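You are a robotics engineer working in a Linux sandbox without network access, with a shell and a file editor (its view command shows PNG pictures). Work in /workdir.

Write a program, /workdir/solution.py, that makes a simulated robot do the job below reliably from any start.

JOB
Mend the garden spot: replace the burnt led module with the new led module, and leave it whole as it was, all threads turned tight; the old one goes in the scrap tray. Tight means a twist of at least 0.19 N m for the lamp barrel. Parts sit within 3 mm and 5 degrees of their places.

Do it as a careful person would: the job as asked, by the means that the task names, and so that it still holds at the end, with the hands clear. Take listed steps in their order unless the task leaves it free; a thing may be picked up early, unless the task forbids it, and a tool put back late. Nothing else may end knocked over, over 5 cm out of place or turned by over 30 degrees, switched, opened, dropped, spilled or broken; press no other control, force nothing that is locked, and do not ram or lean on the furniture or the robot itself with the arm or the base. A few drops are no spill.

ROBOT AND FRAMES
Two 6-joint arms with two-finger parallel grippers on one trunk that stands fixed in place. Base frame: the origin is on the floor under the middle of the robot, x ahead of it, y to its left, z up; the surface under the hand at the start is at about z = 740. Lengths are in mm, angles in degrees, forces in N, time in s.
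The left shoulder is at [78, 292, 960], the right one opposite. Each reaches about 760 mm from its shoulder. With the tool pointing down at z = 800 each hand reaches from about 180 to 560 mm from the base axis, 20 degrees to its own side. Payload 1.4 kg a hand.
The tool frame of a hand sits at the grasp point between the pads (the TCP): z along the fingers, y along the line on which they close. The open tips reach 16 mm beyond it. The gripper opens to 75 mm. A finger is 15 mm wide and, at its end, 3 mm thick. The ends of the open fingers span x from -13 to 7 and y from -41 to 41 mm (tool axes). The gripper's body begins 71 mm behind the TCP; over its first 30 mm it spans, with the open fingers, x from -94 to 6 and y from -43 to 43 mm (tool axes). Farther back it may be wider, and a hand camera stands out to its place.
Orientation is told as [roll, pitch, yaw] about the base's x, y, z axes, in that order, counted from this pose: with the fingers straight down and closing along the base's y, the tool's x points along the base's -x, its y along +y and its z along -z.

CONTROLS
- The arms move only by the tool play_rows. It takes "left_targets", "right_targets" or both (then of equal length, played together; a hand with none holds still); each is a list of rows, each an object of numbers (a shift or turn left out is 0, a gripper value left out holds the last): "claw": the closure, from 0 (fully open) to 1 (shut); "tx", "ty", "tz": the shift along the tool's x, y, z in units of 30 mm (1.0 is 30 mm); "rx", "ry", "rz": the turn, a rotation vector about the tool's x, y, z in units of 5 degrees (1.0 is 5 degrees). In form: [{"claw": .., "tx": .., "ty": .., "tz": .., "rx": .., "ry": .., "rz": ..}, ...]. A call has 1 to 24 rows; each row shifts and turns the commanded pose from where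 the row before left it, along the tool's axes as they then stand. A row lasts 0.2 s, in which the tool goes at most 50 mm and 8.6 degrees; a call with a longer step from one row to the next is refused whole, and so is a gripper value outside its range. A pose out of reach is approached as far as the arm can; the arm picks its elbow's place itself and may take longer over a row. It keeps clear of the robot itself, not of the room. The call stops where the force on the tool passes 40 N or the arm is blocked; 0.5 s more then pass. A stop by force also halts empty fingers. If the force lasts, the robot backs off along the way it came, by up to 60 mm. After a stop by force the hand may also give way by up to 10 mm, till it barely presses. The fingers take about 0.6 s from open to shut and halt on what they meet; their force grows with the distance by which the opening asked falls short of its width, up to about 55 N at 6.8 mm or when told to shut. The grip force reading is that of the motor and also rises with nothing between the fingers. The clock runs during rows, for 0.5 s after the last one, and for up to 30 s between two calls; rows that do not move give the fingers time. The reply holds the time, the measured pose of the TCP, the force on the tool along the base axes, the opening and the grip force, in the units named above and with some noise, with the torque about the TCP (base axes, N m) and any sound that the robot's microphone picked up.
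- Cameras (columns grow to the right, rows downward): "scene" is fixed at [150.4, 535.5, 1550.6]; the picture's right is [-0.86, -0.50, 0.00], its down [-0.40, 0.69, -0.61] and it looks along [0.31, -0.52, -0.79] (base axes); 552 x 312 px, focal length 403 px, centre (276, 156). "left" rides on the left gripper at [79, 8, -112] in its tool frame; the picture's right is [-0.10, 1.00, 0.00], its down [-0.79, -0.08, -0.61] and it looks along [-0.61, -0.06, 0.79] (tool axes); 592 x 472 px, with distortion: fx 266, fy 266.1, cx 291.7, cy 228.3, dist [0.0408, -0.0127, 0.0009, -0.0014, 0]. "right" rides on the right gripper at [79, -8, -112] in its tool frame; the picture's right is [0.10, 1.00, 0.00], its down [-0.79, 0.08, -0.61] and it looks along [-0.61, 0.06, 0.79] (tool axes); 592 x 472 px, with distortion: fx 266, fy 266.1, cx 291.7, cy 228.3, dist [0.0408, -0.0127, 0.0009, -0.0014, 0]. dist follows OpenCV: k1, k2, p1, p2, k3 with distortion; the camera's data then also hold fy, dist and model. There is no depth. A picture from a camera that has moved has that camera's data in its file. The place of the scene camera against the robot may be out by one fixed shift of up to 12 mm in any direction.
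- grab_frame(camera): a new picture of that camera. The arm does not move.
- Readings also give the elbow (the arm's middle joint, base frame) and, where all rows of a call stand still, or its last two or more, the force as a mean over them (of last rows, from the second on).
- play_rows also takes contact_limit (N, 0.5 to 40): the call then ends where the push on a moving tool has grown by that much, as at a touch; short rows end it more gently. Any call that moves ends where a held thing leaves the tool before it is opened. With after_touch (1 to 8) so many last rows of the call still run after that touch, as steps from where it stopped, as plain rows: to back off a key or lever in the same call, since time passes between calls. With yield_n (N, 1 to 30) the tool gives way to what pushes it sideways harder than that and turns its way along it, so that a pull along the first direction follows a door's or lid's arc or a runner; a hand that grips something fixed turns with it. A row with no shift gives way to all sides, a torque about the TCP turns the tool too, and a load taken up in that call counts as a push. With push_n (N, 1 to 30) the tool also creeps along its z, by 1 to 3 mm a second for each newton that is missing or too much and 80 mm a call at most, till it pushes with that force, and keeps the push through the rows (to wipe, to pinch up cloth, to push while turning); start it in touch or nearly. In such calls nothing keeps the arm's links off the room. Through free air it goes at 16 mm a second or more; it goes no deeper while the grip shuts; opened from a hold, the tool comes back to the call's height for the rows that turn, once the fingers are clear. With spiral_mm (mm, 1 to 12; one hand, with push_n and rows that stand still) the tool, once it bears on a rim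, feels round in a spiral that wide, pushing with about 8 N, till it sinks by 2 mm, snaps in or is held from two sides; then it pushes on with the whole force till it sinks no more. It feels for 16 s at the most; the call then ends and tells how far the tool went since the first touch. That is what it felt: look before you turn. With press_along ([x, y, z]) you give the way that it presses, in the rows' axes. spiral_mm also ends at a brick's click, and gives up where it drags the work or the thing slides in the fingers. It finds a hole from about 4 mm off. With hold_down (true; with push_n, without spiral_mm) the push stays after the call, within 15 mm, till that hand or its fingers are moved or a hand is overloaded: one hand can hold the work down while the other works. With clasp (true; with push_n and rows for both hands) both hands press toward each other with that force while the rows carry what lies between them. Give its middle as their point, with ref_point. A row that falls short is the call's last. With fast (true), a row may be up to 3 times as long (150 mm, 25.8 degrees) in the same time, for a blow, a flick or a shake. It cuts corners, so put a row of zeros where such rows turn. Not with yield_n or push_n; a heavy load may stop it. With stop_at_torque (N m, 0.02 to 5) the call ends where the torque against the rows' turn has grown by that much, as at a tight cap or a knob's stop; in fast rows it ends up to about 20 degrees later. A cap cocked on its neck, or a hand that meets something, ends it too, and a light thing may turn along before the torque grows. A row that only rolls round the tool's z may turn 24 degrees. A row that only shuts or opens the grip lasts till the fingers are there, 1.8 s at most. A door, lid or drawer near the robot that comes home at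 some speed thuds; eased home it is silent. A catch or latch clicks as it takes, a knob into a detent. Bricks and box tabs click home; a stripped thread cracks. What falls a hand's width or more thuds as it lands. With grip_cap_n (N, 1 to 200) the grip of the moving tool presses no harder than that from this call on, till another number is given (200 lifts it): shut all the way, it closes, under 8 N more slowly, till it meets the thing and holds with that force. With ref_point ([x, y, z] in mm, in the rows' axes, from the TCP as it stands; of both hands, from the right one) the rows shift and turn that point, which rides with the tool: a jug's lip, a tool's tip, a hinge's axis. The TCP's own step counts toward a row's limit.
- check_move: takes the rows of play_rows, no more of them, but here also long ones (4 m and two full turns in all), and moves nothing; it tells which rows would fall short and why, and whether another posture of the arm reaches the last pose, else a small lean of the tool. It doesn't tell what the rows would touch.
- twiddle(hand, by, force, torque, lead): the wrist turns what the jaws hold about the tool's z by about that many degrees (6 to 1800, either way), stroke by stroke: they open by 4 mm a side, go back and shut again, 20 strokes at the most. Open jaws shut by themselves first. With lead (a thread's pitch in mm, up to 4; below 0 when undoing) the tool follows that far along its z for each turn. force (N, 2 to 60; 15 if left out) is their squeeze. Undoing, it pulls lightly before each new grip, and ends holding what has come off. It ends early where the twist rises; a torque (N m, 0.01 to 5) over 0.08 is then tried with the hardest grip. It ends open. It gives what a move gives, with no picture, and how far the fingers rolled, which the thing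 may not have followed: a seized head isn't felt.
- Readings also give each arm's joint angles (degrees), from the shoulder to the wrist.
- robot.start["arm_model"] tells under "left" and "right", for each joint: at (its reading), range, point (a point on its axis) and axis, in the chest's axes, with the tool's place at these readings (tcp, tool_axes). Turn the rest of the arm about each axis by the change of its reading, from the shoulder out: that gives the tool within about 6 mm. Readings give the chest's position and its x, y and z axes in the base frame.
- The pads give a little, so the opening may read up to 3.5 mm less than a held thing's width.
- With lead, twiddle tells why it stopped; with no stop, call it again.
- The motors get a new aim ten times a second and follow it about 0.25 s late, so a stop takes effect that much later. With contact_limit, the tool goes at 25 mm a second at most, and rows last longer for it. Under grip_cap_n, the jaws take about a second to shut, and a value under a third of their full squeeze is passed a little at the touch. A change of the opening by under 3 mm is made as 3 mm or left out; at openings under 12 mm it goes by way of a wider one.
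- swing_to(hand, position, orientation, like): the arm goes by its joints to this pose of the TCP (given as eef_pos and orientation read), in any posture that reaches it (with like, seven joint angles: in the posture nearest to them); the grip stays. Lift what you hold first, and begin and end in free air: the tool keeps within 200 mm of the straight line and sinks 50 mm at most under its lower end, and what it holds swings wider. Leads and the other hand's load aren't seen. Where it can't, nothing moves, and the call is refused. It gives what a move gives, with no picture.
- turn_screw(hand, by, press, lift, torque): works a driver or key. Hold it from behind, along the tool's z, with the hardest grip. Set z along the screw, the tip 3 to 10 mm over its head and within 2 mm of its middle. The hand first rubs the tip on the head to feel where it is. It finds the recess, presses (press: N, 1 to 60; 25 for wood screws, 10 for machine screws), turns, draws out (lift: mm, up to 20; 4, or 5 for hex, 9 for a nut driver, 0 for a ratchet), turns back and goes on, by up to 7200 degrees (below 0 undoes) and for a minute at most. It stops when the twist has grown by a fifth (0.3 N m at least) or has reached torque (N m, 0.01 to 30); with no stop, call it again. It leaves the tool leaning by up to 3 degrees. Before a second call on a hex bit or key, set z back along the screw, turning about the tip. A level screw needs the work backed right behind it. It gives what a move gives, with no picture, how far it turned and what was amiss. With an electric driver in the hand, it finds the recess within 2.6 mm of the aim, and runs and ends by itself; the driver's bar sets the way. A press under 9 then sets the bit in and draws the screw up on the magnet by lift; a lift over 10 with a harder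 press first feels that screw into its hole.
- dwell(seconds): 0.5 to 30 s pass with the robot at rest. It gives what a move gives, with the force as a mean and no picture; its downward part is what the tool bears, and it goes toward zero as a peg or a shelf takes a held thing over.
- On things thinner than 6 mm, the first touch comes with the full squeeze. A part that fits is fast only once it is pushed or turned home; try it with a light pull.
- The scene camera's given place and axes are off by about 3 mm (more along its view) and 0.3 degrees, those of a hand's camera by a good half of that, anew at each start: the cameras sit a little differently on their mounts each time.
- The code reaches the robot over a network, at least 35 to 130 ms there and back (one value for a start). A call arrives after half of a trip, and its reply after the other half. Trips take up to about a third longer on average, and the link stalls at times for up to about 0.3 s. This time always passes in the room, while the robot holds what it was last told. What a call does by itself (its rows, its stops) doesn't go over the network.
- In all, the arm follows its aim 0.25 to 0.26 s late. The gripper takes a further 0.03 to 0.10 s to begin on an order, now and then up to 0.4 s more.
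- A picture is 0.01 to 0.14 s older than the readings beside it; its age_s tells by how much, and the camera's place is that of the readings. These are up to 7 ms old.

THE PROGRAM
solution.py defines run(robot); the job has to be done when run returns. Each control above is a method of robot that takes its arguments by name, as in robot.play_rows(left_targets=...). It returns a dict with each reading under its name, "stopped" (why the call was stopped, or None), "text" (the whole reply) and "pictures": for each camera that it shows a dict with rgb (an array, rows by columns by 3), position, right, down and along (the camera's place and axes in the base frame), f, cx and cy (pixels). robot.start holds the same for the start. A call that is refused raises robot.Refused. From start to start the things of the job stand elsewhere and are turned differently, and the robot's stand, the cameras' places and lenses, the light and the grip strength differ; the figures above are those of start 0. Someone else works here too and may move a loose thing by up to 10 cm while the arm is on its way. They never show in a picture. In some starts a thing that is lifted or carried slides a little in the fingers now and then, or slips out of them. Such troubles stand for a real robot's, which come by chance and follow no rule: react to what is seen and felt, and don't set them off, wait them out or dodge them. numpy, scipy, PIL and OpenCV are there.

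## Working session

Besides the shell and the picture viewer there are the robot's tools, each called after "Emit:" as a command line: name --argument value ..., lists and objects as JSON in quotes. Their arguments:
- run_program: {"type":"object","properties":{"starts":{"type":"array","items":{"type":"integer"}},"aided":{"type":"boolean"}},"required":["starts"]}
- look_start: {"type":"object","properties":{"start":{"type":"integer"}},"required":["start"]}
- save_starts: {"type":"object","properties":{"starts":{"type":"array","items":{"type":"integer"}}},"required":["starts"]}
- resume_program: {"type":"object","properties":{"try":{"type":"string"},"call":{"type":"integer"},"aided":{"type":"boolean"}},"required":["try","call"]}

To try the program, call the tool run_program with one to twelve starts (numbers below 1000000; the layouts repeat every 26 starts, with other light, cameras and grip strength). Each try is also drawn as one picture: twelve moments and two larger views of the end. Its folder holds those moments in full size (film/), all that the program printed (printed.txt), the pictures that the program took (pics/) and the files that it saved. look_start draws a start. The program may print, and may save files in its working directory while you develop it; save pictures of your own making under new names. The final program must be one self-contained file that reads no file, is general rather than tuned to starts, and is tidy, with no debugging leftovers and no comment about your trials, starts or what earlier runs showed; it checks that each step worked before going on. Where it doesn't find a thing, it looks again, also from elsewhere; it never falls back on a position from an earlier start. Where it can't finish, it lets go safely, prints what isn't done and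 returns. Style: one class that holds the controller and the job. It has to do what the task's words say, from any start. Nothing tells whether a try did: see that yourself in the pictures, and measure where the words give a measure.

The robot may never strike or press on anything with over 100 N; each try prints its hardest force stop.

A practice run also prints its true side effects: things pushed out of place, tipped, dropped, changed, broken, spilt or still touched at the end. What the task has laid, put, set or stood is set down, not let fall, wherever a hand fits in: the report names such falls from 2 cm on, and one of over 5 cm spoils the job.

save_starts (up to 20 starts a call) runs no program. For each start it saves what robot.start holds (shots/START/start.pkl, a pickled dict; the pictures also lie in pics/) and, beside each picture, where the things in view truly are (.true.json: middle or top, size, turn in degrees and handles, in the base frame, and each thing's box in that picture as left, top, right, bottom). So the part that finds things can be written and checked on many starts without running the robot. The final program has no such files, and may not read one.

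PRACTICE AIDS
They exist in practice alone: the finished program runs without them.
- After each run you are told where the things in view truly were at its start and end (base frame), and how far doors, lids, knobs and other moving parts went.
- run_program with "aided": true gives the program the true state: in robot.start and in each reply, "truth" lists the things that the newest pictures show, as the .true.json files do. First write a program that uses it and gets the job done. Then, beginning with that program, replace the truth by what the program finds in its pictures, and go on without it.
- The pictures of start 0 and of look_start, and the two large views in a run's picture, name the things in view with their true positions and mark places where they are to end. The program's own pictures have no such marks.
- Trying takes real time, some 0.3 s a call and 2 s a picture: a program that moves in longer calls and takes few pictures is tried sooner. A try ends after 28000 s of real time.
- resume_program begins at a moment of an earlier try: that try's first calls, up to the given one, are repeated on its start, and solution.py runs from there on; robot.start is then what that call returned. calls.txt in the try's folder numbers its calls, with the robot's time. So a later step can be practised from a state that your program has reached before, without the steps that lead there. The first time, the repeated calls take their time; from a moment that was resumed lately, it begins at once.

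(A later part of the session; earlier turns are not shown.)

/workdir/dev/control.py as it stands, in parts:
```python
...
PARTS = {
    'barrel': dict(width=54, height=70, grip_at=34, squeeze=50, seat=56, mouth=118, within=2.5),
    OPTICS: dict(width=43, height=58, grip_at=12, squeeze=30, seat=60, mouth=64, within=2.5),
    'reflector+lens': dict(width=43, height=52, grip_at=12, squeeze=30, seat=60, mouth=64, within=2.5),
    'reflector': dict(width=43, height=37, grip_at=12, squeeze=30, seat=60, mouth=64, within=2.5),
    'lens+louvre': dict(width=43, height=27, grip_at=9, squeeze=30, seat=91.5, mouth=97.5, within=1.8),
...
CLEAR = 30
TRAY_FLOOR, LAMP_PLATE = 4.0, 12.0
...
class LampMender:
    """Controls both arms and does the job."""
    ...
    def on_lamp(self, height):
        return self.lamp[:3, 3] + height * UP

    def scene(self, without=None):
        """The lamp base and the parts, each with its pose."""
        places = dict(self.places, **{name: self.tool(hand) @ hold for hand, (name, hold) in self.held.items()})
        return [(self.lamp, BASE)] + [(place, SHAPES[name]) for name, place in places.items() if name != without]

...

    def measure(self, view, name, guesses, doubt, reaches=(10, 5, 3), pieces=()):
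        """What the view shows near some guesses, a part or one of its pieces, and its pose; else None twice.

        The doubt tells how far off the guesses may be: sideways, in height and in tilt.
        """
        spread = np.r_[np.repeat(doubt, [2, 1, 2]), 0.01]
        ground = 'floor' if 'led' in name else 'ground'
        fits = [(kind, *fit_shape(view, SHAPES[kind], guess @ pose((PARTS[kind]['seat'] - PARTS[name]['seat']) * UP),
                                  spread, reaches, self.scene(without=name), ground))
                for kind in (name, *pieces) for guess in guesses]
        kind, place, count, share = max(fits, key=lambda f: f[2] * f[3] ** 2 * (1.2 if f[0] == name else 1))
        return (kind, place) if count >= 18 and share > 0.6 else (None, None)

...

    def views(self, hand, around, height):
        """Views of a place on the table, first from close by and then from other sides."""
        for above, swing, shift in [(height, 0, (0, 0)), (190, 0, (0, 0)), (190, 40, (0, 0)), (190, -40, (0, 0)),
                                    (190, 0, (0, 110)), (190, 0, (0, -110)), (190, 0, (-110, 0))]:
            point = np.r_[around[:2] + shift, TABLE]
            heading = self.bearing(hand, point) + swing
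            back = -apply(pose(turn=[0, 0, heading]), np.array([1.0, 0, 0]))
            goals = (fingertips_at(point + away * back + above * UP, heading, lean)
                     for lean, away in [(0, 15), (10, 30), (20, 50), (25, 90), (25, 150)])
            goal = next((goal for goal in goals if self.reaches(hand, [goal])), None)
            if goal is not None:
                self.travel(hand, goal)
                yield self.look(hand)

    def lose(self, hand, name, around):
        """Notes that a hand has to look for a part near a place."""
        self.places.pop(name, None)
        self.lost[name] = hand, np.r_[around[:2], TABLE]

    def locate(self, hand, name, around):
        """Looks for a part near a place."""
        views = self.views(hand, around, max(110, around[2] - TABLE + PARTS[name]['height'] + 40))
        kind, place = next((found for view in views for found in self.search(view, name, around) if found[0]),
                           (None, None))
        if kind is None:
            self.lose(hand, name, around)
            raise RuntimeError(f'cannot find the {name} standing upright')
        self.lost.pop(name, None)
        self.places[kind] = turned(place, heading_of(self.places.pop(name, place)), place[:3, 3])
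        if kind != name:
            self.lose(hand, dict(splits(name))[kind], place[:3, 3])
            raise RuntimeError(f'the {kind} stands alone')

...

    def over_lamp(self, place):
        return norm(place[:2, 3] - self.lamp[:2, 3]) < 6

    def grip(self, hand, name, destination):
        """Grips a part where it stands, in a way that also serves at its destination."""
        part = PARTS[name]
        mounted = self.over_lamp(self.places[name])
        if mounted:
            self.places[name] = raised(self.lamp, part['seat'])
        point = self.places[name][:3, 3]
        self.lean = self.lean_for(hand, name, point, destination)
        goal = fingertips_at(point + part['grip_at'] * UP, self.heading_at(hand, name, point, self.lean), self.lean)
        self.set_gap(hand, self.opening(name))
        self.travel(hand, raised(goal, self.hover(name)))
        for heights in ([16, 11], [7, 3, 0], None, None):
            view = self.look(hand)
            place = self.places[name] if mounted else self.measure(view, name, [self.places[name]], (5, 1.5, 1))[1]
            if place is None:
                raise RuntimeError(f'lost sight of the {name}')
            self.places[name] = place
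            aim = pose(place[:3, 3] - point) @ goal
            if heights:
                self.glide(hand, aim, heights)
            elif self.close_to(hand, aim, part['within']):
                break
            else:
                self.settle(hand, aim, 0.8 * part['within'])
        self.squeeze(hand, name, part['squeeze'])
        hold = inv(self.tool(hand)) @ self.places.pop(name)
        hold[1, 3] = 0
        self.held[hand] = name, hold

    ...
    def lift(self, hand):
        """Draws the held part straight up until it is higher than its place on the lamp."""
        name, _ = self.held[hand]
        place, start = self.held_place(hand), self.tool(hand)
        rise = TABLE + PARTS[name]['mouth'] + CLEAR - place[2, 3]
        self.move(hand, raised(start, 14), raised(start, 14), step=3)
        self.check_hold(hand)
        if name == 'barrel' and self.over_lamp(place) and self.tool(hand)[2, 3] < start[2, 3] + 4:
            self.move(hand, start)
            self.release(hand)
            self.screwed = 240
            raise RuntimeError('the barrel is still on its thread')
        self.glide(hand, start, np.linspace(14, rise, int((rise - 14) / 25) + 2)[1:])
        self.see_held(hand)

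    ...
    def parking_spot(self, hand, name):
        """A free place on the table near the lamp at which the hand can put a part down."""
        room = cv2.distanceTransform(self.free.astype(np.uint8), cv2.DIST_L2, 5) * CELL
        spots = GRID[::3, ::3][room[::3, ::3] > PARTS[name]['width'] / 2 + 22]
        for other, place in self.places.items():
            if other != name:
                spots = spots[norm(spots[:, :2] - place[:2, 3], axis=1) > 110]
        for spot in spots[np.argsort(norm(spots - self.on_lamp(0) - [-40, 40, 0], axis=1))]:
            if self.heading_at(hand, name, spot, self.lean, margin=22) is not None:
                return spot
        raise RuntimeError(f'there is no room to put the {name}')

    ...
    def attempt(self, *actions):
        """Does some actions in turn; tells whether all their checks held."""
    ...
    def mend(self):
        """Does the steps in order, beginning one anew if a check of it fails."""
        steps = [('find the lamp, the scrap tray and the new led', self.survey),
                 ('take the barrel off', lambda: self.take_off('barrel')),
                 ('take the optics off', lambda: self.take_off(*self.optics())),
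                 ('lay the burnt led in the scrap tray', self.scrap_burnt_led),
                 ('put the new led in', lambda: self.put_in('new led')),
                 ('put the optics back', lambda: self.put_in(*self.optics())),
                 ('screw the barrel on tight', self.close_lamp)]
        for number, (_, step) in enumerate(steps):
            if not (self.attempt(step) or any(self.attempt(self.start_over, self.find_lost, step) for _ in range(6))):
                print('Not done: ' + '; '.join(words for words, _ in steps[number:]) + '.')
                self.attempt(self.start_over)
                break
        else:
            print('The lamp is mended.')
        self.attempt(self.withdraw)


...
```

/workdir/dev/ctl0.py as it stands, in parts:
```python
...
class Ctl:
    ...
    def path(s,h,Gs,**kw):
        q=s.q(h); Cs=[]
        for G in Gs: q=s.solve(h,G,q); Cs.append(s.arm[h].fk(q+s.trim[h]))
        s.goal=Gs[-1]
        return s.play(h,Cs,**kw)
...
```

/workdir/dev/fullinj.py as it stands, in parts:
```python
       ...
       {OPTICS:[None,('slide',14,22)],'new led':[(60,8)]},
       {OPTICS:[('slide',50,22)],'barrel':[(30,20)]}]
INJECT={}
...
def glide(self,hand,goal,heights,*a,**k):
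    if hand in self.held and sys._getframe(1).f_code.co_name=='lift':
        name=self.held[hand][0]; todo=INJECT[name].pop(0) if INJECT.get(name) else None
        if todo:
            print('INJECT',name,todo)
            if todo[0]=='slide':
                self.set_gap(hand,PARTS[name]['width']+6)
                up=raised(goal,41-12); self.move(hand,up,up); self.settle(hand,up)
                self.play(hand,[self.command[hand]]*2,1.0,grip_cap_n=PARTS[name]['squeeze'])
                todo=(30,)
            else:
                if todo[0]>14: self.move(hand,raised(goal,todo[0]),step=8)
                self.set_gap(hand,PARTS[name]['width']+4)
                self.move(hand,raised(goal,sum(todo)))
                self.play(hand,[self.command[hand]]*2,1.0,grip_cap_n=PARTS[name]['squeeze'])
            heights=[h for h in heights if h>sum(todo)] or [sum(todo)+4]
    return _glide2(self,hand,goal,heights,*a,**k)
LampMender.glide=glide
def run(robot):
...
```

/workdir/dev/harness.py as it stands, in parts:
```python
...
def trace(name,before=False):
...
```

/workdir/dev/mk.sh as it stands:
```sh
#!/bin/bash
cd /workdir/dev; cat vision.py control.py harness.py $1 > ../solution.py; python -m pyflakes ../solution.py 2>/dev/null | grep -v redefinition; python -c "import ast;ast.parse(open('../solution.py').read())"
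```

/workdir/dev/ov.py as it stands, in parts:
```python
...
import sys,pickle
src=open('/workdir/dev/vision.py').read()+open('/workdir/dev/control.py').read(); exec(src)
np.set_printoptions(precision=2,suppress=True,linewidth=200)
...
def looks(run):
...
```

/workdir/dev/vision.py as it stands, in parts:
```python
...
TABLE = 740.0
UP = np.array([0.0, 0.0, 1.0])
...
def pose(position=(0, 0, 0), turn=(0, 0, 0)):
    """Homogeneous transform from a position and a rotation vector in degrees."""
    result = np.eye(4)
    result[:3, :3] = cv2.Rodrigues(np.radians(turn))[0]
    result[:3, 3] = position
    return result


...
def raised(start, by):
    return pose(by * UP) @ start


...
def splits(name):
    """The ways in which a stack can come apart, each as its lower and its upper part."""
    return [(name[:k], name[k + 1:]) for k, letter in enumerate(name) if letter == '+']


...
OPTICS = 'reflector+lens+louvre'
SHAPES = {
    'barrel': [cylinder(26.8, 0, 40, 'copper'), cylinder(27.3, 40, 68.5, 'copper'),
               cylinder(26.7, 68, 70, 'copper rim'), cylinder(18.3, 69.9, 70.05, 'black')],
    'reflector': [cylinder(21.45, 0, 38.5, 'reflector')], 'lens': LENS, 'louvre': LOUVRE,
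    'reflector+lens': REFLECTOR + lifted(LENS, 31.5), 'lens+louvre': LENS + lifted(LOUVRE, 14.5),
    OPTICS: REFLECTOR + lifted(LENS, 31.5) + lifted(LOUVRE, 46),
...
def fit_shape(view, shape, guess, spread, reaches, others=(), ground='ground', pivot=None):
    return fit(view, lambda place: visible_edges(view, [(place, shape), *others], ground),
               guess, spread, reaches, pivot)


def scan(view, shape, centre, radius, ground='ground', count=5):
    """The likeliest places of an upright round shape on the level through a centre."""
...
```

```bash
cd /workdir/runs; s=334; n=$(grep -n "> put_in (reflector" 041_start$s/trace.txt | head -1 | cut -d: -f1); sed -n "$n,+75p" 041_start$s/trace.txt | cut -c1-200 
```

```text
> put_in (reflector+lens+louvre) t=450 #299
> locate (left,reflector+lens+louvre,[237.83   4.34 739.2 ]) t=450 #299
   look #302 left 269 0.89  at [-124.3  -18.8  119.7]/0.7 surprise [-1.4 -0.6 -2.6  0.6 -0.3  0. ] F [1.3, -1.4, -0.6] gap 49.7
   measure reflector+lens+louvre -> reflector+lens+louvre [-114.2  -29.4   -0.9]/0.5 108 1.0 [-0.   0.1 -0.1  0.4 -0.1  0. ] [(108, 1.0), (52, 0.76), (64, 0.77)]
> grip (left,reflector+lens+louvre,[352.06  33.86 800.  ]) t=454 #302
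   lean_for (left,reflector+lens+louvre,[237.81   4.46 739.07],[352.06  33.86 800.  ]) -> 0
   look #306 left 267 0.88  at [-115.3  -29.2   86.2]/0.4 surprise [-0.   1.7 -1.  -0.   0.1 -0. ] F [0.9, -1.4, 0.9] gap 64.8
   measure reflector+lens+louvre -> reflector+lens+louvre [-114.4  -29.5   -0.4]/0.6 136 1.0 [-0.1 -0.1  0.5  0.2  0.2  0. ] 
   glide [16 11] [-0.2 -0.6  0.4 -0.1 -0.2  0.3]
   look #310 left 173 0.8  at [-112.9  -29.2   38.8]/0.5 surprise [ 1.7  1.  -0.2 -0.2 -0.1 -0.1] F [-0.3, 0.3, 1.3] gap 64.8
   measure reflector+lens+louvre -> reflector+lens+louvre [-114.   -29.3   -0.6]/0.4 182 1.0 [ 0.4  0.1 -0.2 -0.2  0.   0. ] 
   glide [7 3 0] [-0.1  1.  -0.3  0.2  0.1  0. ]
   look #315 left 142 0.83  at [-113.2  -27.8   27.6]/0.5 surprise [ 0.9  0.5  0.5 -0.1  0.3  0. ] F [-0.6, 1.5, 0.7] gap 64.8
   measure reflector+lens+louvre -> reflector+lens+louvre [-113.9  -29.3   -0.2]/0.4 185 0.97 [ 0.1  0.   0.4 -0.1  0.3  0. ] 
      truth lens[248, 11, 782] t0 y-107| louvre[247, 11, 793] t0 y-109| reflector[247, 11, 759] t0 y-105|
> lift (left) t=472 #316
      truth lens[249, 9, 792] t1 y-107| louvre[248, 9, 803] t1 y-109| reflector[249, 9, 769] t1 y-105|
      truth lens[248, 11, 813] t0 y-107| louvre[247, 11, 824] t0 y-109| reflector[247, 10, 790] t0 y-105|
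      truth lens[248, 10, 835] t0 y-107| louvre[248, 10, 845] t0 y-109| reflector[248, 10, 812] t0 y-105|
      truth lens[247, 9, 854] t0 y-107| louvre[247, 9, 865] t0 y-109| reflector[247, 9, 831] t0 y-105|
      truth lens[247, 9, 866] t2 y-108| louvre[247, 9, 877] t2 y-108| reflector[252, 9, 759] t0 y-106|
   glide [34. 54. 74. 94.] [ 0.7  0.1  0.9 -0.2 -0.1 -0.2]
   look #323 left 301 0.89  at [-114.5  -31.6  121.4]/0.3 surprise [-2.8 -2.1 -0.6  0.1 -0.3  0.1] F [1.3, -2.3, -1.0] gap 41.0
   measure reflector+lens+louvre -> lens+louvre [-114.1  -32.   115.7]/0.8 107 0.96 [ 0.8 -1.1 21.5  0.2 -0.5 -0. ] [(88, 0.57), (107, 0.96), (71, 0.99)]
Trouble: the reflector slipped out of the fingers.
> start_over () t=482 #323
   parking_spot (left,lens+louvre) -> [236.   4. 740.]
> set_down (left,[236.   4. 740.],green) t=482 #323
      truth lens[247, 22, 796] t4 y-107| louvre[247, 22, 807] t4 y-108| reflector[254, 13, 763] t13 y-105|
   look #326 left 260 0.86  at [-112.7  -18.5   51. ]/2.6 surprise [ 3.2  1.6  1.3  0.3 -0.2  0.3] F [-1.0, 1.6, 17.0] gap 41.0
   measure lens+louvre -> lens+louvre [-112.1  -18.9   45. ]/3.3 109 0.96 [ 0.2 -0.2 -0.3 -0.2 -0.4 -0. ] [(109, 0.96), (69, 0.96)]
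   surrounded_by ({},green,[236.   4. 740.],33.50) -> True
      truth lens[247, 23, 796] t4 y-108| reflector[254, 13, 763] t14 y-105|
      truth lens[247, 23, 797] t4 y-108| louvre[247, 23, 807] t4 y-109|
      #328 play_rows [] stopped in row 4 (left hand): the force on the tool passed its limit at 43 N (the readings
   glide [20 10] [ 3.1 12.4 19.3  3.5 -1.2 -0.2]
      #329 play_rows [] stopped in row 3 (left hand): the force on the tool changed by as much as was asked; the c
   look #331 left 259 0.86  at [-113.2  -17.2   51.6]/3.2 surprise [-0.7 -0.7 -0.8 -0.1  0.3  0.1] F [0.1, -0.6, 5.8] gap 41.0
   measure lens+louvre -> lens+louvre [-112.5  -17.6   45.6]/3.7 106 0.95 [ 0.1 -0.  -0.  -0.1 -0.3 -0. ] [(106, 0.95), (70, 0.97)]
   sink (left,[236.     4.   756.04],-59.27,(5)) -> False
> release (left) t=492 #331
      truth lens[251, 10, 786] t24 y-125| louvre[278, 30, 761] t83 y157| reflector[252, 8, 759] t0 y-104|
      truth louvre[294, 52, 753] t161 y64|
   set_down (left,[236.   4. 740.],green) -> True
> locate (left,reflector,[237.97   1.88 740.  ]) t=498 #335
   look #338 left 246 0.9  at [-122.3  -15.7  123.1]/1.0 surprise [-2.1 -0.7 -1.2  0.  -0.3 -0. ] F [0.7, -1.1, -0.8] gap 65.1
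   measure reflector -> None None 12 0.43 [ 0.7 -3.1  0.   0.   0.1  0. ] 
   measure reflector -> None None 11 0.26 [ 3.1 -2.7  1.1  1.9  4.2  0. ] 
   measure reflector -> None None 0 0.0 [0. 0. 0. 0. 0. 0.] 
   measure reflector -> None None 35 0.51 [ 0.9  1.  -0.4 -0.1  0.1  0. ] 
   measure reflector -> None None 3 0.17 [-0.9 -1.7 -0.   0.  -0.  -0. ] 
   measure reflector -> None None 25 0.58 [ 1.3 -1.4  0.5  0.2  0.2 -0. ] 
   measure reflector -> None None 0 0.0 [0. 0. 0. 0. 0. 0.] 
   measure reflector -> None None 0 0.0 [0. 0. 0. 0. 0. 0.] 
   measure reflector -> None None 39 0.55 [ 1.1 -0.3 -0.   0.8 -0.1  0. ] 
   measure reflector -> None None 4 0.1 [-1.4 -0.9 -0.   0.  -0.   0. ] 
   measure reflector -> None None 22 0.48 [-1.1  1.  -0.2 -0.3  0.1 -0. ] 
   measure reflector -> None None 24 0.38 [ 0.3 -0.7  0.1 -0.2  0.1  0. ] 
   look #341 left 264 0.94  at [-122.3  -19.7  204.2]/0.2 surprise [-1.3 -1.5  0.8 -0.3  0.1 -0.3] F [0.8, -0.2, -1.1] gap 65.1
   measure reflector -> None None 0 0.0 [0. 0. 0. 0. 0. 0.] 
   measure reflector -> None None 14 0.41 [-1.6  1.1 -2.3 -5.7 -1.5 -0. ] 
   measure reflector -> None None 0 0.0 [0. 0. 0. 0. 0. 0.] 
   measure reflector -> None None 28 0.54 [ 4.1 -1.1 -0.  -0.1 -0.  -0. ] 
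   measure reflector -> reflector [-76.   41.8   2. ]/0.1 22 0.69 [-3.4  0.8 -0.   0.1 -0.1 -0. ] 
SAVED c341.pkl at 341
> put_in (reflector,lens+louvre) t=506 #341
> locate (left,reflector,[276.09  75.65 742.  ]) t=506 #341
   look #344 left 222 0.95  at [-86.7  55.9 126.4]/0.2 surprise [ 0.8  2.1  1.4 -0.8  0.  -0.2] F [0.2, -0.1, -1.0] gap 65.1
   measure reflector -> None None 18 0.58 [ 0.8 -0.4  0.1 -0.  -0.  -0. ] 
   measure reflector -> None None 19 0.4 [ 0.1  0.4 -0.3  0.  -0.2  0. ] 
   measure reflector -> None None 0 0.0 [0. 0. 0. 0. 0. 0.] 
   measure reflector -> reflector [-108.4  -31.8    1.7]/0.0 24 1.0 [ 1.6  0.  -0.3 -0.  -0.   0. ] 
> grip (left,reflector,[352.06  33.86 800.  ]) t=511 #344
Trouble: cannot reach the reflector.
> start_over () t=511 #344
SAVED c346.pkl at 346
```

```bash
cd /workdir/runs; python - <<'E'
import glob,re,collections
R=collections.defaultdict(list)
for f in sorted(glob.glob('0[23-4]*/trace.txt')):
    if int(f[:3])<24: continue
    L=open(f).read().split('\n'); inloc=False
    for l in L:
        if l.startswith('> '): inloc=l.startswith('> locate'); k=0
        m=re.match(r'\s+measure (.+?) -> (?:([a-z+ ]+) )?(\[.*?\])/([\d.]+) (\d+) ([\d.]+)',l)
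        if inloc and l.strip().startswith('measure'): k+=1
        if m and inloc:
            R[(m[2] or m[1]).replace('optics','reflector+lens+louvre')].append((float(m[6]),int(m[5]),k,f.split('/')[0]))
for n,v in R.items():
    v.sort(); print(n,len(v),'med',v[len(v)//2][0],[(a,b,c,d[:3]+d[9:]) for a,b,c,d in v[:7]],'mincount',sorted(x[1] for x in v)[:4])
E
```

```text
new led 30 med 0.92 [(0.83, 38, 2, '040316'), (0.87, 40, 1, '041330'), (0.88, 35, 2, '039313'), (0.88, 42, 2, '039310'), (0.88, 42, 2, '041336'), (0.89, 41, 2, '041330'), (0.9, 37, 2, '040320')] mincount [27, 28, 28, 33]
barrel 31 med 0.93 [(0.86, 120, 2, '041336'), (0.88, 105, 2, '041336'), (0.88, 128, 2, '041334'), (0.89, 109, 1, '040321'), (0.89, 110, 1, '039312'), (0.9, 114, 1, '041333'), (0.91, 114, 1, '040311')] mincount [105, 109, 110, 114]
louvre 19 med 0.98 [(0.62, 31, 1, '039312'), (0.62, 32, 1, '039310'), (0.64, 23, 25, '039312'), (0.66, 33, 1, '039310'), (0.66, 33, 1, '039313'), (0.66, 33, 1, '039313'), (0.67, 24, 25, '039311')] mincount [18, 19, 23, 24]
reflector+lens 8 med 0.99 [(0.95, 83, 1, '039312'), (0.96, 85, 1, '039312'), (0.97, 84, 1, '039313'), (0.98, 84, 1, '039313'), (0.99, 86, 1, '039314'), (1.0, 86, 1, '039310'), (1.0, 87, 1, '039310')] mincount [83, 84, 84, 85]
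lens+louvre 5 med 1.0 [(0.84, 71, 1, '039315'), (1.0, 60, 1, '041330'), (1.0, 60, 1, '041337'), (1.0, 63, 1, '041336'), (1.0, 65, 1, '041331')] mincount [60, 60, 63, 65]
reflector 35 med 0.97 [(0.62, 20, 10, '041334'), (0.62, 29, 4, '041332'), (0.67, 26, 5, '041334'), (0.67, 44, 1, '039315'), (0.69, 22, 17, '041334'), (0.69, 45, 1, '039315'), (0.71, 46, 1, '039315')] mincount [20, 21, 22, 24]
lens 16 med 0.94 [(0.64, 38, 2, '040317'), (0.65, 40, 2, '040318'), (0.66, 41, 2, '040317'), (0.67, 42, 2, '040318'), (0.69, 44, 2, '040319'), (0.7, 44, 2, '040319'), (0.91, 43, 1, '040321')] mincount [38, 40, 41, 42]
burnt led 10 med 0.9 [(0.85, 46, 1, '041336'), (0.86, 51, 1, '041331'), (0.88, 51, 1, '041334'), (0.89, 24, 2, '041331'), (0.89, 49, 1, '041330'), (0.9, 46, 1, '041335'), (0.92, 48, 1, '041337')] mincount [24, 43, 46, 46]
reflector+lens+louvre 4 med 1.0 [(0.98, 108, 1, '041334'), (1.0, 108, 1, '041334'), (1.0, 108, 1, '041335'), (1.0, 108, 1, '041335')] mincount [108, 108, 108, 108]
```

```bash
cd /workdir/dev
python - <<'E'
c=open('control.py').read()
def rep(s,a,b):
    assert s.count(a)==1,(a,s.count(a)); return s.replace(a,b)
i=c.index("    def measure(self"); j=c.index("    def views(self")
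c=c[:i]+'''    def measure(self, view, name, guesses, doubt, reaches=(10, 5, 3), pieces=(), least=0.6):
        """What the view shows near some guesses, a part or one of its pieces, and its pose; else None twice.

        The doubt tells how far off the guesses may be: sideways, in height and in tilt. At least so large
        a share of the model's edges has to be found.
        """
        spread = np.r_[np.repeat(doubt, [2, 1, 2]), 0.01]
        ground = 'floor' if 'led' in name else 'ground'
        fits = [(kind, *fit_shape(view, SHAPES[kind], guess @ pose((PARTS[kind]['seat'] - PARTS[name]['seat']) * UP),
                                  spread, reaches, self.scene(without=name), ground))
                for kind in (name, *pieces) for guess in guesses]
        kind, place, count, share = max(fits, key=lambda f: f[2] * f[3] ** 2 * (1.2 if f[0] == name else 1))
        return (kind, place) if count >= 18 and share > least else (None, None)

    def likely_places(self, view, name, pieces, around):
        """Yields guesses, with their doubts, at where a part or one of its pieces stands."""
        yield pose(around), (10, 2, 1), (10, 5, 3)
        if name in self.lost:
            yield raised(self.lamp, PARTS[name]['seat']), (4, 4, 6), (10, 5, 3)
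        for level in (TRAY_FLOOR / 2, LAMP_PLATE) if name in self.lost else (TRAY_FLOOR / 2,):
            for kind in (name, *pieces):
                for centre in scan(view, SHAPES[kind], np.r_[around[:2], TABLE + level], 200,
                                   'floor' if 'led' in name else 'ground'):
                    yield pose(centre), (10, 2, 1), (6, 4, 3)

    def search(self, view, name, around):
        """Yields what the view shows of a part, or of its lower pieces, at places where there is room for it."""
        pieces = [lower for lower, _ in splits(name)]
        others = [place[:2, 3] for other, place in self.places.items() if other != name]
        for guess, doubt, reaches in self.likely_places(view, name, pieces, around):
            kind, place = self.measure(view, name, [guess], doubt, reaches, pieces, least=0.75)
            if kind and (place[2, 3] > TABLE + PARTS[name]['seat'] - 3 if self.over_lamp(place)
                         else all(norm(place[:2, 3] - other) > 25 for other in others)):
                yield kind, place

'''+c[j:]
c=rep(c,"""        kind, place = next((found for view in views for found in self.search(view, name, around) if found[0]),
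                           (None, None))
""","""        kind, place = next((found for view in views for found in self.search(view, name, around)), (None, None))
""")
c=rep(c,"""        for other, place in self.places.items():
            if other != name:
                spots = spots[norm(spots[:, :2] - place[:2, 3], axis=1) > 110]
""","""        for taken in [place[:3, 3] for place in self.places.values()] + [point for _, point in self.lost.values()]:
            spots = spots[norm(spots[:, :2] - taken[:2], axis=1) > 110]
""")
c=rep(c,"self.attempt(self.start_over, self.find_lost, step)","self.attempt(self.find_lost, self.start_over, step)")
open('control.py','w').write(c)
E
grep -n "parking_spot" control.py
```

```text
596:    def parking_spot(self, hand, name):
648:            spot = self.parking_spot(hand, name)
```

```bash
cd /workdir/dev
python - <<'E'
c=open('control.py').read()
def rep(s,a,b):
    assert s.count(a)==1,(a,s.count(a)); return s.replace(a,b)
c=rep(c,"""        views = self.views(hand, around, max(110, around[2] - TABLE + PARTS[name]['height'] + 40))
""","""        level = PARTS[name]['seat'] if name in self.lost else around[2] - TABLE
        views = self.views(hand, around, max(110, level + PARTS[name]['height'] + 40))
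""")
open('control.py','w').write(c)
s=open('fullinj.py').read()
s=rep(s,"""            heights=[h for h in heights if h>sum(todo)] or [sum(todo)+4]
""","""            heights=[h for h in heights if h>sum(todo)] or [sum(todo)+4]
            if todo==(30,): heights=list(heights)+[max(heights)+14,max(heights)+29]
""")
s=rep(s,"{OPTICS:[('slide',50,22)],'barrel':[(30,20)]}]","{OPTICS:[(40,25),(50,25)],'barrel':[(30,20)]}]")
open('fullinj.py','w').write(s)
E
./mk.sh fullinj.py
```

```text
(no output)
```

Emit:
run_program --starts '[332,333,334,338,339,340,341,342,343,344,345,346]' --aided true

```text
start 332: the program ran to its end; ended at 793 s after 523 calls; force stops 0; side effects: none; picture: runs/042_start332/film.png
truly, at the start (base frame, mm): led module middle [329.0, 256.0, 751.0], turned -84.0 degrees; daylight lens middle [360.0, -7.0, 842.0], turned -90.0 degrees; honeycomb louvre middle [360.0, -7.0, 852.0], turned -90.0 degrees; lamp barrel middle [360.0, -7.0, 827.0], turned -90.0 degrees; scrap tray top [317.0, -238.0, 744.0], turned -103.0 degrees; scrap tray middle [317.0, -238.0, 754.0], turned -103.0 degrees; spares tray middle [329.0, 256.0, 747.0], turned -84.0 degrees; leaflet middle [604.0, -54.0, 873.0], turned -89.0 degrees
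truly, at the end (base frame, mm): daylight lens middle [360.0, -6.0, 842.0], turned -91.0 degrees; honeycomb louvre middle [361.0, -6.0, 852.0], turned -90.0 degrees; lamp barrel middle [360.0, -7.0, 827.0], turned -47.0 degrees; burnt led module middle [318.0, -241.0, 751.0], turned -118.0 degrees; scrap tray top [317.0, -238.0, 744.0], turned -103.0 degrees; scrap tray middle [317.0, -238.0, 754.0], turned -103.0 degrees; spares tray middle [329.0, 256.0, 747.0], turned -84.0 degrees
plan 1 ENDED 523 | feel 0 lineup- 0 sink- 1 ground- 0 none 4 ['Trouble: the reflector slipped out of the fingers.', 'Trouble: the burnt led slipped out of the fingers.', 'The lamp is mended.']

start 333: the program ran to its end; ended at 786 s after 512 calls; force stops 0; side effects: none; picture: runs/042_start333/film.png
truly, at the start (base frame, mm): led module middle [422.0, 355.0, 751.0], turned -123.0 degrees; honeycomb louvre middle [460.0, 93.0, 852.0], turned -90.0 degrees; lamp barrel middle [460.0, 93.0, 827.0], turned -90.0 degrees; scrap tray top [459.0, -191.0, 744.0], turned -87.0 degrees; scrap tray middle [459.0, -191.0, 754.0], turned -87.0 degrees; spares tray middle [422.0, 355.0, 747.0], turned -123.0 degrees; leaflet middle [700.0, 180.0, 873.0], turned -87.0 degrees
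truly, at the end (base frame, mm): daylight lens middle [459.0, 93.0, 842.0], turned -89.0 degrees; honeycomb louvre middle [460.0, 93.0, 852.0], turned -88.0 degrees; lamp barrel middle [460.0, 93.0, 827.0], turned 5.0 degrees; burnt led module middle [461.0, -191.0, 751.0], turned -121.0 degrees; scrap tray top [460.0, -191.0, 744.0], turned -87.0 degrees; spares tray middle [422.0, 355.0, 747.0], turned -123.0 degrees; scrap tray middle [460.0, -191.0, 754.0], turned -87.0 degrees
plan 3 ENDED 512 | feel 0 lineup- 0 sink- 0 ground- 0 none 4 ['Trouble: the barrel slipped out of the fingers.', 'Trouble: the reflector+lens+louvre slipped out of the fingers.', 'Trouble: the reflector+lens+louvre slipped out of the fingers.', 'Trouble: the barrel slipped out of the fingers.', 'The lamp is mended.']

start 334: the program ran to its end; ended at 905 s after 619 calls; force stops 0; side effects: none; picture: runs/042_start334/film.png
truly, at the start (base frame, mm): led module middle [317.0, 331.0, 751.0], turned -108.0 degrees; daylight lens middle [360.0, 43.0, 842.0], turned -90.0 degrees; honeycomb louvre middle [360.0, 43.0, 852.0], turned -90.0 degrees; lamp barrel middle [360.0, 43.0, 827.0], turned -90.0 degrees; scrap tray top [327.0, -254.0, 744.0], turned -112.0 degrees; spares tray middle [317.0, 331.0, 747.0], turned -108.0 degrees; scrap tray middle [327.0, -254.0, 754.0], turned -112.0 degrees; leaflet middle [607.0, 132.0, 873.0], turned -92.0 degrees
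truly, at the end (base frame, mm): daylight lens middle [360.0, 44.0, 842.0], turned -91.0 degrees; honeycomb louvre middle [360.0, 44.0, 852.0], turned -88.0 degrees; lamp barrel middle [360.0, 43.0, 827.0], turned -84.0 degrees; burnt led module middle [332.0, -256.0, 751.0], turned -160.0 degrees; scrap tray top [327.0, -254.0, 744.0], turned -112.0 degrees; scrap tray middle [327.0, -254.0, 754.0], turned -112.0 degrees; spares tray middle [317.0, 331.0, 747.0], turned -108.0 degrees; leaflet middle [607.0, 132.0, 873.0], turned -92.0 degrees
plan 3 ENDED 619 | feel 0 lineup- 4 sink- 0 ground- 0 none 4 ['Trouble: the barrel slipped out of the fingers.', 'Trouble: the reflector+lens+louvre slipped out of the fingers.', 'Trouble: the reflector+lens+louvre slipped out of the fingers.', 'Trouble: the reflector slipped out of the fingers.', 'The lamp is mended.']

start 338: the program ran to its end; ended at 496 s after 306 calls; force stops 0; side effects: none; picture: runs/042_start338/film.png
truly, at the start (base frame, mm): led module middle [516.0, 367.0, 751.0], turned -92.0 degrees; honeycomb louvre middle [510.0, 93.0, 852.0], turned -90.0 degrees; lamp barrel middle [510.0, 93.0, 827.0], turned -90.0 degrees; scrap tray top [457.0, -204.0, 744.0], turned -96.0 degrees; scrap tray middle [457.0, -204.0, 754.0], turned -96.0 degrees; spares tray middle [516.0, 367.0, 747.0], turned -92.0 degrees
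truly, at the end (base frame, mm): led module middle [516.0, 367.0, 751.0], turned -92.0 degrees; beam reflector middle [504.0, 95.0, 820.0], turned -89.0 degrees; daylight lens middle [501.0, 97.0, 843.0], turned -89.0 degrees; honeycomb louvre middle [499.0, 97.0, 853.0], turned -87.0 degrees; lamp barrel middle [413.0, 153.0, 775.0], turned -38.0 degrees; scrap tray top [457.0, -204.0, 744.0], turned -96.0 degrees; scrap tray middle [457.0, -204.0, 754.0], turned -96.0 degrees; spares tray middle [516.0, 367.0, 747.0], turned -92.0 degrees
plan 3 ENDED 306 | feel 0 lineup- 0 sink- 0 ground- 0 none 331 ['Trouble: the barrel slipped out of the fingers.', 'Trouble: the reflector+lens+louvre slipped out of the fingers.', 'Trouble: the reflector+lens+louvre slipped out of the fingers.', 'Trouble: the reflector+lens stands alone.', 'Trouble: cannot find the louvre standing upright.', 'Trouble: cannot find the louvre standing upright.', 'Trouble: cannot find the louvre standing upright.', 'Trouble: cannot find the louvre standing upright.', 'Not done: take the optics off; lay the burnt led in the scrap tray; put the new led in; put the optics back; screw the barrel on tight.']

start 339: the program ran to its end; ended at 795 s after 522 calls; force stops 0; side effects: none; picture: runs/042_start339/film.png
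truly, at the start (base frame, mm): led module middle [379.0, 380.0, 751.0], turned -58.0 degrees; daylight lens middle [360.0, 93.0, 842.0], turned -90.0 degrees; honeycomb louvre middle [360.0, 93.0, 852.0], turned -90.0 degrees; lamp barrel middle [360.0, 93.0, 827.0], turned -90.0 degrees; scrap tray top [400.0, -119.0, 744.0], turned -89.0 degrees; scrap tray middle [400.0, -119.0, 754.0], turned -89.0 degrees; spares tray middle [379.0, 380.0, 747.0], turned -58.0 degrees; leaflet middle [593.0, 124.0, 873.0], turned -89.0 degrees
truly, at the end (base frame, mm): daylight lens middle [360.0, 93.0, 842.0], turned -90.0 degrees; honeycomb louvre middle [359.0, 94.0, 852.0], turned -90.0 degrees; lamp barrel middle [360.0, 93.0, 827.0], turned -48.0 degrees; burnt led module middle [402.0, -119.0, 751.0], turned -120.0 degrees; scrap tray top [400.0, -119.0, 744.0], turned -89.0 degrees; spares tray middle [379.0, 380.0, 747.0], turned -58.0 degrees; scrap tray middle [400.0, -119.0, 754.0], turned -89.0 degrees; leaflet middle [593.0, 124.0, 873.0], turned -89.0 degrees
plan 1 ENDED 522 | feel 0 lineup- 1 sink- 0 ground- 0 none 15 ['Trouble: the reflector slipped out of the fingers.', 'Trouble: the burnt led slipped out of the fingers.', 'The lamp is mended.']

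start 340: the program ran to its end; ended at 841 s after 547 calls; force stops 0; side effects: none; picture: runs/042_start340/film.png
truly, at the start (base frame, mm): led module middle [497.0, 335.0, 751.0], turned -51.0 degrees; honeycomb louvre middle [460.0, 43.0, 852.0], turned -90.0 degrees; lamp barrel middle [460.0, 43.0, 827.0], turned -90.0 degrees; scrap tray top [473.0, -274.0, 744.0], turned -116.0 degrees; spares tray middle [497.0, 335.0, 747.0], turned -51.0 degrees; scrap tray middle [473.0, -274.0, 754.0], turned -116.0 degrees
truly, at the end (base frame, mm): daylight lens middle [459.0, 44.0, 842.0], turned -115.0 degrees; honeycomb louvre middle [460.0, 44.0, 852.0], turned -116.0 degrees; lamp barrel middle [460.0, 43.0, 827.0], turned -49.0 degrees; burnt led module middle [473.0, -276.0, 751.0], turned -128.0 degrees; scrap tray top [473.0, -274.0, 744.0], turned -116.0 degrees; scrap tray middle [473.0, -274.0, 754.0], turned -116.0 degrees; spares tray middle [497.0, 335.0, 747.0], turned -51.0 degrees
plan 2 ENDED 547 | feel 0 lineup- 2 sink- 0 ground- 0 none 1 ['Trouble: the new led slipped out of the fingers.', 'Trouble: the reflector slipped out of the fingers.', 'The lamp is mended.']

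start 341: the program ran to its end; ended at 703 s after 437 calls; force stops 0; side effects: none; picture: runs/042_start341/film.png
truly, at the start (base frame, mm): led module middle [443.0, 356.0, 751.0], turned -121.0 degrees; honeycomb louvre middle [410.0, 93.0, 852.0], turned -90.0 degrees; lamp barrel middle [410.0, 93.0, 827.0], turned -90.0 degrees; scrap tray top [380.0, -137.0, 744.0], turned -79.0 degrees; scrap tray middle [380.0, -137.0, 754.0], turned -79.0 degrees; spares tray middle [443.0, 356.0, 747.0], turned -121.0 degrees; leaflet middle [655.0, 68.0, 873.0], turned -93.0 degrees
truly, at the end (base frame, mm): daylight lens middle [410.0, 93.0, 842.0], turned -90.0 degrees; honeycomb louvre middle [410.0, 93.0, 852.0], turned -90.0 degrees; lamp barrel middle [410.0, 93.0, 827.0], turned -50.0 degrees; burnt led module middle [385.0, -139.0, 751.0], turned -115.0 degrees; scrap tray top [380.0, -137.0, 744.0], turned -79.0 degrees; scrap tray middle [380.0, -137.0, 754.0], turned -79.0 degrees; spares tray middle [443.0, 356.0, 747.0], turned -121.0 degrees
plan 1 ENDED 437 | feel 0 lineup- 0 sink- 1 ground- 0 none 8 ['Trouble: the burnt led slipped out of the fingers.', 'The lamp is mended.']

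start 342: the program ran to its end; ended at 820 s after 546 calls; force stops 0; side effects: none; picture: runs/042_start342/film.png
truly, at the start (base frame, mm): led module middle [341.0, 381.0, 751.0], turned -104.0 degrees; daylight lens middle [410.0, 93.0, 842.0], turned -90.0 degrees; honeycomb louvre middle [410.0, 93.0, 852.0], turned -90.0 degrees; lamp barrel middle [410.0, 93.0, 827.0], turned -90.0 degrees; scrap tray top [525.0, -193.0, 744.0], turned -104.0 degrees; scrap tray middle [525.0, -193.0, 754.0], turned -104.0 degrees; spares tray middle [341.0, 381.0, 747.0], turned -104.0 degrees; leaflet middle [656.0, 177.0, 873.0], turned -92.0 degrees
truly, at the end (base frame, mm): daylight lens middle [409.0, 92.0, 842.0], turned -91.0 degrees; honeycomb louvre middle [409.0, 92.0, 852.0], turned -91.0 degrees; lamp barrel middle [410.0, 93.0, 827.0], turned -72.0 degrees; burnt led module middle [528.0, -194.0, 751.0], turned -125.0 degrees; scrap tray top [525.0, -193.0, 744.0], turned -104.0 degrees; spares tray middle [341.0, 381.0, 747.0], turned -104.0 degrees; scrap tray middle [525.0, -193.0, 754.0], turned -104.0 degrees
plan 2 ENDED 546 | feel 0 lineup- 2 sink- 0 ground- 0 none 1 ['Trouble: the new led slipped out of the fingers.', 'Trouble: the reflector slipped out of the fingers.', 'The lamp is mended.']

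start 343: the program ran to its end; ended at 797 s after 542 calls; force stops 0; side effects: none; picture: runs/042_start343/film.png
truly, at the start (base frame, mm): led module middle [386.0, 300.0, 751.0], turned -59.0 degrees; daylight lens middle [360.0, 93.0, 842.0], turned -90.0 degrees; honeycomb louvre middle [360.0, 93.0, 852.0], turned -90.0 degrees; lamp barrel middle [360.0, 93.0, 827.0], turned -90.0 degrees; scrap tray top [297.0, -177.0, 744.0], turned -56.0 degrees; scrap tray middle [297.0, -177.0, 754.0], turned -56.0 degrees; spares tray middle [386.0, 300.0, 747.0], turned -59.0 degrees; leaflet middle [608.0, 76.0, 873.0], turned -88.0 degrees
truly, at the end (base frame, mm): daylight lens middle [360.0, 92.0, 842.0], turned -100.0 degrees; honeycomb louvre middle [360.0, 92.0, 852.0], turned -99.0 degrees; lamp barrel middle [360.0, 93.0, 827.0], turned -150.0 degrees; burnt led module middle [299.0, -178.0, 751.0], turned -111.0 degrees; scrap tray top [297.0, -177.0, 744.0], turned -56.0 degrees; spares tray middle [386.0, 300.0, 747.0], turned -59.0 degrees; scrap tray middle [297.0, -177.0, 754.0], turned -56.0 degrees
plan 1 ENDED 542 | feel 0 lineup- 0 sink- 0 ground- 0 none 15 ['Trouble: the reflector slipped out of the fingers.', 'Trouble: the burnt led slipped out of the fingers.', 'The lamp is mended.']

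start 344: the program ran to its end; ended at 752 s after 483 calls; force stops 0; side effects: none; picture: runs/042_start344/film.png
truly, at the start (base frame, mm): led module middle [340.0, 171.0, 751.0], turned -54.0 degrees; honeycomb louvre middle [360.0, -7.0, 852.0], turned -90.0 degrees; lamp barrel middle [360.0, -7.0, 827.0], turned -90.0 degrees; scrap tray top [331.0, -324.0, 744.0], turned -122.0 degrees; spares tray middle [340.0, 171.0, 747.0], turned -54.0 degrees; scrap tray middle [331.0, -324.0, 754.0], turned -122.0 degrees; leaflet middle [604.0, -27.0, 873.0], turned -93.0 degrees
truly, at the end (base frame, mm): daylight lens middle [361.0, -7.0, 842.0], turned -95.0 degrees; honeycomb louvre middle [361.0, -8.0, 852.0], turned -95.0 degrees; lamp barrel middle [360.0, -7.0, 827.0], turned -118.0 degrees; burnt led module middle [335.0, -328.0, 751.0], turned -138.0 degrees; scrap tray top [330.0, -324.0, 744.0], turned -122.0 degrees; scrap tray middle [330.0, -324.0, 754.0], turned -122.0 degrees; spares tray middle [340.0, 171.0, 747.0], turned -54.0 degrees
plan 0 ENDED 483 | feel 0 lineup- 0 sink- 0 ground- 0 none 4 ['Trouble: the burnt led slipped out of the fingers.', 'Trouble: the new led slipped out of the fingers.', 'The lamp is mended.']

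start 345: the program ran to its end; ended at 765 s after 496 calls; force stops 0; side effects: none; picture: runs/042_start345/film.png
truly, at the start (base frame, mm): led module middle [299.0, 307.0, 751.0], turned -122.0 degrees; honeycomb louvre middle [360.0, -7.0, 852.0], turned -90.0 degrees; lamp barrel middle [360.0, -7.0, 827.0], turned -90.0 degrees; scrap tray top [309.0, -331.0, 744.0], turned -74.0 degrees; spares tray middle [299.0, 307.0, 747.0], turned -122.0 degrees; scrap tray middle [309.0, -331.0, 754.0], turned -74.0 degrees; leaflet middle [595.0, 24.0, 873.0], turned -88.0 degrees
truly, at the end (base frame, mm): daylight lens middle [360.0, -7.0, 842.0], turned -92.0 degrees; honeycomb louvre middle [360.0, -7.0, 852.0], turned -91.0 degrees; lamp barrel middle [360.0, -7.0, 827.0], turned -81.0 degrees; burnt led module middle [314.0, -333.0, 751.0], turned -138.0 degrees; scrap tray top [309.0, -331.0, 744.0], turned -74.0 degrees; scrap tray middle [309.0, -331.0, 754.0], turned -74.0 degrees; spares tray middle [299.0, 307.0, 747.0], turned -122.0 degrees
plan 3 ENDED 496 | feel 0 lineup- 1 sink- 0 ground- 0 none 4 ['Trouble: the barrel slipped out of the fingers.', 'Trouble: the reflector+lens+louvre slipped out of the fingers.', 'Trouble: the reflector+lens+louvre slipped out of the fingers.', 'The lamp is mended.']

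start 346: the program ran to its end; ended at 777 s after 508 calls; force stops 0; side effects: none; picture: runs/042_start346/film.png
truly, at the start (base frame, mm): led module middle [443.0, 366.0, 751.0], turned -108.0 degrees; honeycomb louvre middle [410.0, 93.0, 852.0], turned -90.0 degrees; lamp barrel middle [410.0, 93.0, 827.0], turned -90.0 degrees; scrap tray top [400.0, -115.0, 744.0], turned -86.0 degrees; scrap tray middle [400.0, -115.0, 754.0], turned -86.0 degrees; spares tray middle [443.0, 366.0, 747.0], turned -108.0 degrees; leaflet middle [652.0, 53.0, 873.0], turned -88.0 degrees
truly, at the end (base frame, mm): daylight lens middle [411.0, 92.0, 842.0], turned -92.0 degrees; honeycomb louvre middle [411.0, 92.0, 852.0], turned -91.0 degrees; lamp barrel middle [410.0, 93.0, 827.0], turned 16.0 degrees; burnt led module middle [401.0, -114.0, 751.0], turned -110.0 degrees; scrap tray top [400.0, -115.0, 744.0], turned -86.0 degrees; spares tray middle [443.0, 366.0, 747.0], turned -108.0 degrees; scrap tray middle [400.0, -115.0, 754.0], turned -86.0 degrees
plan 3 ENDED 508 | feel 0 lineup- 3 sink- 0 ground- 0 none 4 ['Trouble: the barrel slipped out of the fingers.', 'Trouble: the reflector+lens+louvre slipped out of the fingers.', 'Trouble: the reflector+lens+louvre slipped out of the fingers.', 'The lamp is mended.']
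```

```bash
cd /workdir/runs; s=338; n=$(grep -n "INJECT reflector" 042_start$s/trace.txt | tail -1 | cut -d: -f1); sed -n "$n,+30p" 042_start$s/trace.txt | cut -c1-200 
```

```text
INJECT reflector+lens+louvre (50, 25)
      truth louvre[512, 92, 894] t0 y-90| lens[512, 92, 884] t0 y-90| reflector[512, 92, 860] t0 y-90|
      truth louvre[499, 97, 853] t9 y-87| lens[501, 97, 843] t9 y-89| reflector[504, 95, 820] t9 y-89|
   glide [79] [ 1.1 -0.5 -3.2 -0.1  0.2 -0.1]
   look #214 left 273 0.78  at [ -1.2  -0.2 161.3]/20.2 surprise [-1.1  0.5 -1.8 -0.  -0.   0. ] F [-0.3, 0.7, -0.7] gap 0.0
Trouble: the reflector+lens+louvre slipped out of the fingers.
> locate (left,reflector+lens+louvre,[508.59  81.9  740.  ]) t=342 #215
   look #218 left 324 0.84  at [-27.3  13.2 176.3]/10.6 surprise [ 1.2  1.   1.3 -0.2 -0.3  0.2] F [-3.3, 2.3, -1.2] gap 64.8
   measure reflector+lens+louvre -> None None 0 0.0 [0. 0. 0. 0. 0. 0.] [(0, 0.0), (0, 0.0), (0, 0.0)]
   measure reflector+lens+louvre -> None None 56 0.71 [-3.5  2.1 -0.1 -2.5 -7.2 -0. ] [(34, 0.34), (46, 0.78), (56, 0.71)]
   measure reflector+lens+louvre -> None None 13 0.57 [ 0.8  1.2 -0.3 -0.   0.   0. ] [(13, 0.57), (0, 0.0), (0, 0.0)]
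   measure reflector+lens+louvre -> reflector+lens [ 35.1 -22.8   1.8]/0.0 21 0.88 [-1.7  0.8 -0.2  0.  -0.   0. ] [(16, 0.53), (17, 0.71), (21, 0.88)]
Trouble: the reflector+lens stands alone.
> locate (left,louvre,[544.12  59.89 740.  ]) t=345 #218
   look #221 left 289 0.81  at [-17.4   1.6 170.3]/18.1 surprise [-0.1  0.2 -0.8  0.2  0.3  0. ] F [-1.5, 0.4, -0.8] gap 64.8
   measure louvre -> None None 0 0.0 [0. 0. 0. 0. 0. 0.] 
   measure louvre -> louvre [ -9.9   4.1 106.7]/9.2 64 1.0 [-9.9  4.1  0.7 -4.3 -8.1 -0. ] 
   measure louvre -> None None 14 0.61 [-1.3  0.7  0.3 -0.   0.  -0. ] 
   measure louvre -> None None 0 0.0 [0. 0. 0. 0. 0. 0.] 
   measure louvre -> None None 12 0.63 [-2.5 -0.  -0.  -0.   0.  -0. ] 
   measure louvre -> None None 0 0.0 [0. 0. 0. 0. 0. 0.] 
   measure louvre -> None None 0 0.0 [0. 0. 0. 0. 0. 0.] 
   measure louvre -> None None 11 0.33 [-0.4 -6.4  0.3  0.  -0.1 -0. ] 
   measure louvre -> None None 14 0.61 [ 0.1 -0.7  0.1  0.  -0.  -0. ] 
   measure louvre -> None None 0 0.0 [0. 0. 0. 0. 0. 0.] 
   measure louvre -> None None 0 0.0 [0. 0. 0. 0. 0. 0.] 
   measure louvre -> None None 14 0.7 [-4.5  0.2 -0.1 -0.   0.  -0. ] 
   look #224 left 240 0.82  at [-14.3  -1.5 203.9]/19.7 surprise [-0.5  0.   0.  -0.1 -0.1 -0.1] F [-1.1, 0.7, -1.2] gap 64.8
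   measure louvre -> None None 0 0.0 [0. 0. 0. 0. 0. 0.] 
   measure louvre -> louvre [-10.1   4.6 106.4]/7.5 52 0.98 [-10.1   4.6   0.4  -3.   -6.9   0. ] 
   measure louvre -> None None 0 0.0 [0. 0. 0. 0. 0. 0.] 
```

```bash
cd /workdir/dev
python - <<'E'
c=open('control.py').read()
def rep(s,a,b):
    assert s.count(a)==1,(a,s.count(a)); return s.replace(a,b)
i=c.index("    def likely_places(self"); j=c.index("    def views(self")
c=c[:i]+'''    def likely_places(self, view, name, pieces, around):
        """Yields guesses, with their doubts and reaches, at where a part or one of its pieces stands."""
        yield [pose(around)], (10, 2, 1), (10, 5, 3)
        if name in self.lost:
            tilts = [(0, 0, 0), (9, 0, 0), (-9, 0, 0), (0, 9, 0), (0, -9, 0)]
            yield [pose(self.on_lamp(PARTS[name]['seat']), tilt) for tilt in tilts], (4, 4, 6), (10, 5, 3)
        for level in (TRAY_FLOOR / 2, LAMP_PLATE) if name in self.lost else (TRAY_FLOOR / 2,):
            for kind in (name, *pieces):
                for centre in scan(view, SHAPES[kind], np.r_[around[:2], TABLE + level], 200,
                                   'floor' if 'led' in name else 'ground'):
                    yield [pose(centre)], (10, 2, 1), (6, 4, 3)

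    def has_room(self, name, place):
        """Whether a part can stand at a place without cutting into the lamp or another part."""
        if self.over_lamp(place, 45):
            return self.over_lamp(place) and place[2, 3] > TABLE + PARTS[name]['seat'] - 3
        return all(norm(place[:2, 3] - taken[:2, 3]) > 25 for other, taken in self.places.items() if other != name)

    def search(self, view, name, around):
        """Yields what the view shows of a part, or of its lower pieces, at one likely place after another."""
        pieces = [lower for lower, _ in splits(name)]
        for guesses, doubt, reaches in self.likely_places(view, name, pieces, around):
            kind, place = self.measure(view, name, guesses, doubt, reaches, pieces, least=0.75)
            if kind and self.has_room(name, place):
                yield kind, place

'''+c[j:]
c=rep(c,'''    def over_lamp(self, place):
        return norm(place[:2, 3] - self.lamp[:2, 3]) < 6

''','')
c=rep(c,'''        return self.lamp[:3, 3] + height * UP

''','''        return self.lamp[:3, 3] + height * UP

    def over_lamp(self, place, within=20):
        return norm(place[:2, 3] - self.lamp[:2, 3]) < within

''')
c=rep(c,"mounted = self.over_lamp(self.places[name])","mounted = self.over_lamp(self.places[name] @ pose(part['height'] * UP), 3)")
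c=rep(c,"""            if place is None:
                raise RuntimeError(f'lost sight of the {name}')
""","""            if place is None:
                self.lose(hand, name, point)
                raise RuntimeError(f'lost sight of the {name}')
""")
c=rep(c,"rise = TABLE + PARTS[name]['mouth'] + CLEAR - place[2, 3]","rise = max(14, TABLE + PARTS[name]['mouth'] + CLEAR - place[2, 3])")
open('control.py','w').write(c)
E
grep -n "def grip" -A32 control.py | sed -n 1,12p
```

```text
283:    def grips(self, hand, name):
284-        return -4 < self.gap(hand) - PARTS[name]['width'] < 1.5
285-
286-    def rest(self, hand):
287-        start = self.tool(hand)
288-        self.move(hand, raised(start, max(0, TABLE + 160 - start[2, 3])), fingertips_at(REST[hand], 0, 15), step=35)
289-
290-    # ------------------------------------------------------------ seeing
291-
292-    def snapshot(self, hand):
293-        self.reading = self.robot.dwell(seconds=0.6)
294-        picture = self.robot.grab_frame(camera=hand)['pictures'][hand]
```

```bash
cd /workdir/dev; cat > h9.py <<'E'
from ov import *
import collections,glob,os
from multiprocessing import Pool
def one(run):
    K=looks(run); out=[]
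    ns=[n for n in sorted(K) if K[n]['located'] and K[n]['tool'][2,3]>740+135 and not K[n]['held']]
    for n in ns[::2]:
        k=K[n]; m=LampMender.__new__(LampMender); m.lamp=k['lamp']; m.held={}
        on=[a for a,p in k['places'].items() if m.over_lamp(p)]
        if 'barrel' in on: continue
        for name in PARTS:
            if name in on or k['lost']: continue
            m.places={a:p for a,p in k['places'].items() if a!=name and not (a in OPTICS and name in OPTICS and (a in name or name in a) and a not in on)}
            if any(a in OPTICS and name in OPTICS and set(a.split('+'))&set(name.split('+')) for a in on): continue
            m.lost={name:0}; pieces=[l for l,_ in splits(name)]
            g=list(zip(range(2),m.likely_places(k['view'],name,pieces,m.lamp[:3,3])))[1][1]
            kind,p=m.measure(k['view'],name,*g,pieces,least=0.75)
            out.append((name,tuple(on),bool(kind and m.has_room(name,p)),run,n,kind,None if p is None else (p[:3,3]-m.lamp[:3,3]).round(1)))
    return out
runs=[os.path.basename(r) for r in sorted(glob.glob('/workdir/runs/042*'))]
with Pool(2) as P: R=sum(P.map(one,runs),[])
print(len(R),collections.Counter(r[0] for r in R))
for r in R:
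    if r[2]: print(r)
E
time python h9.py
```

```text
48 Counter({'barrel': 24, 'new led': 21, 'burnt led': 3})
real	0m5.550s
user	0m7.095s
sys	0m2.085s
```

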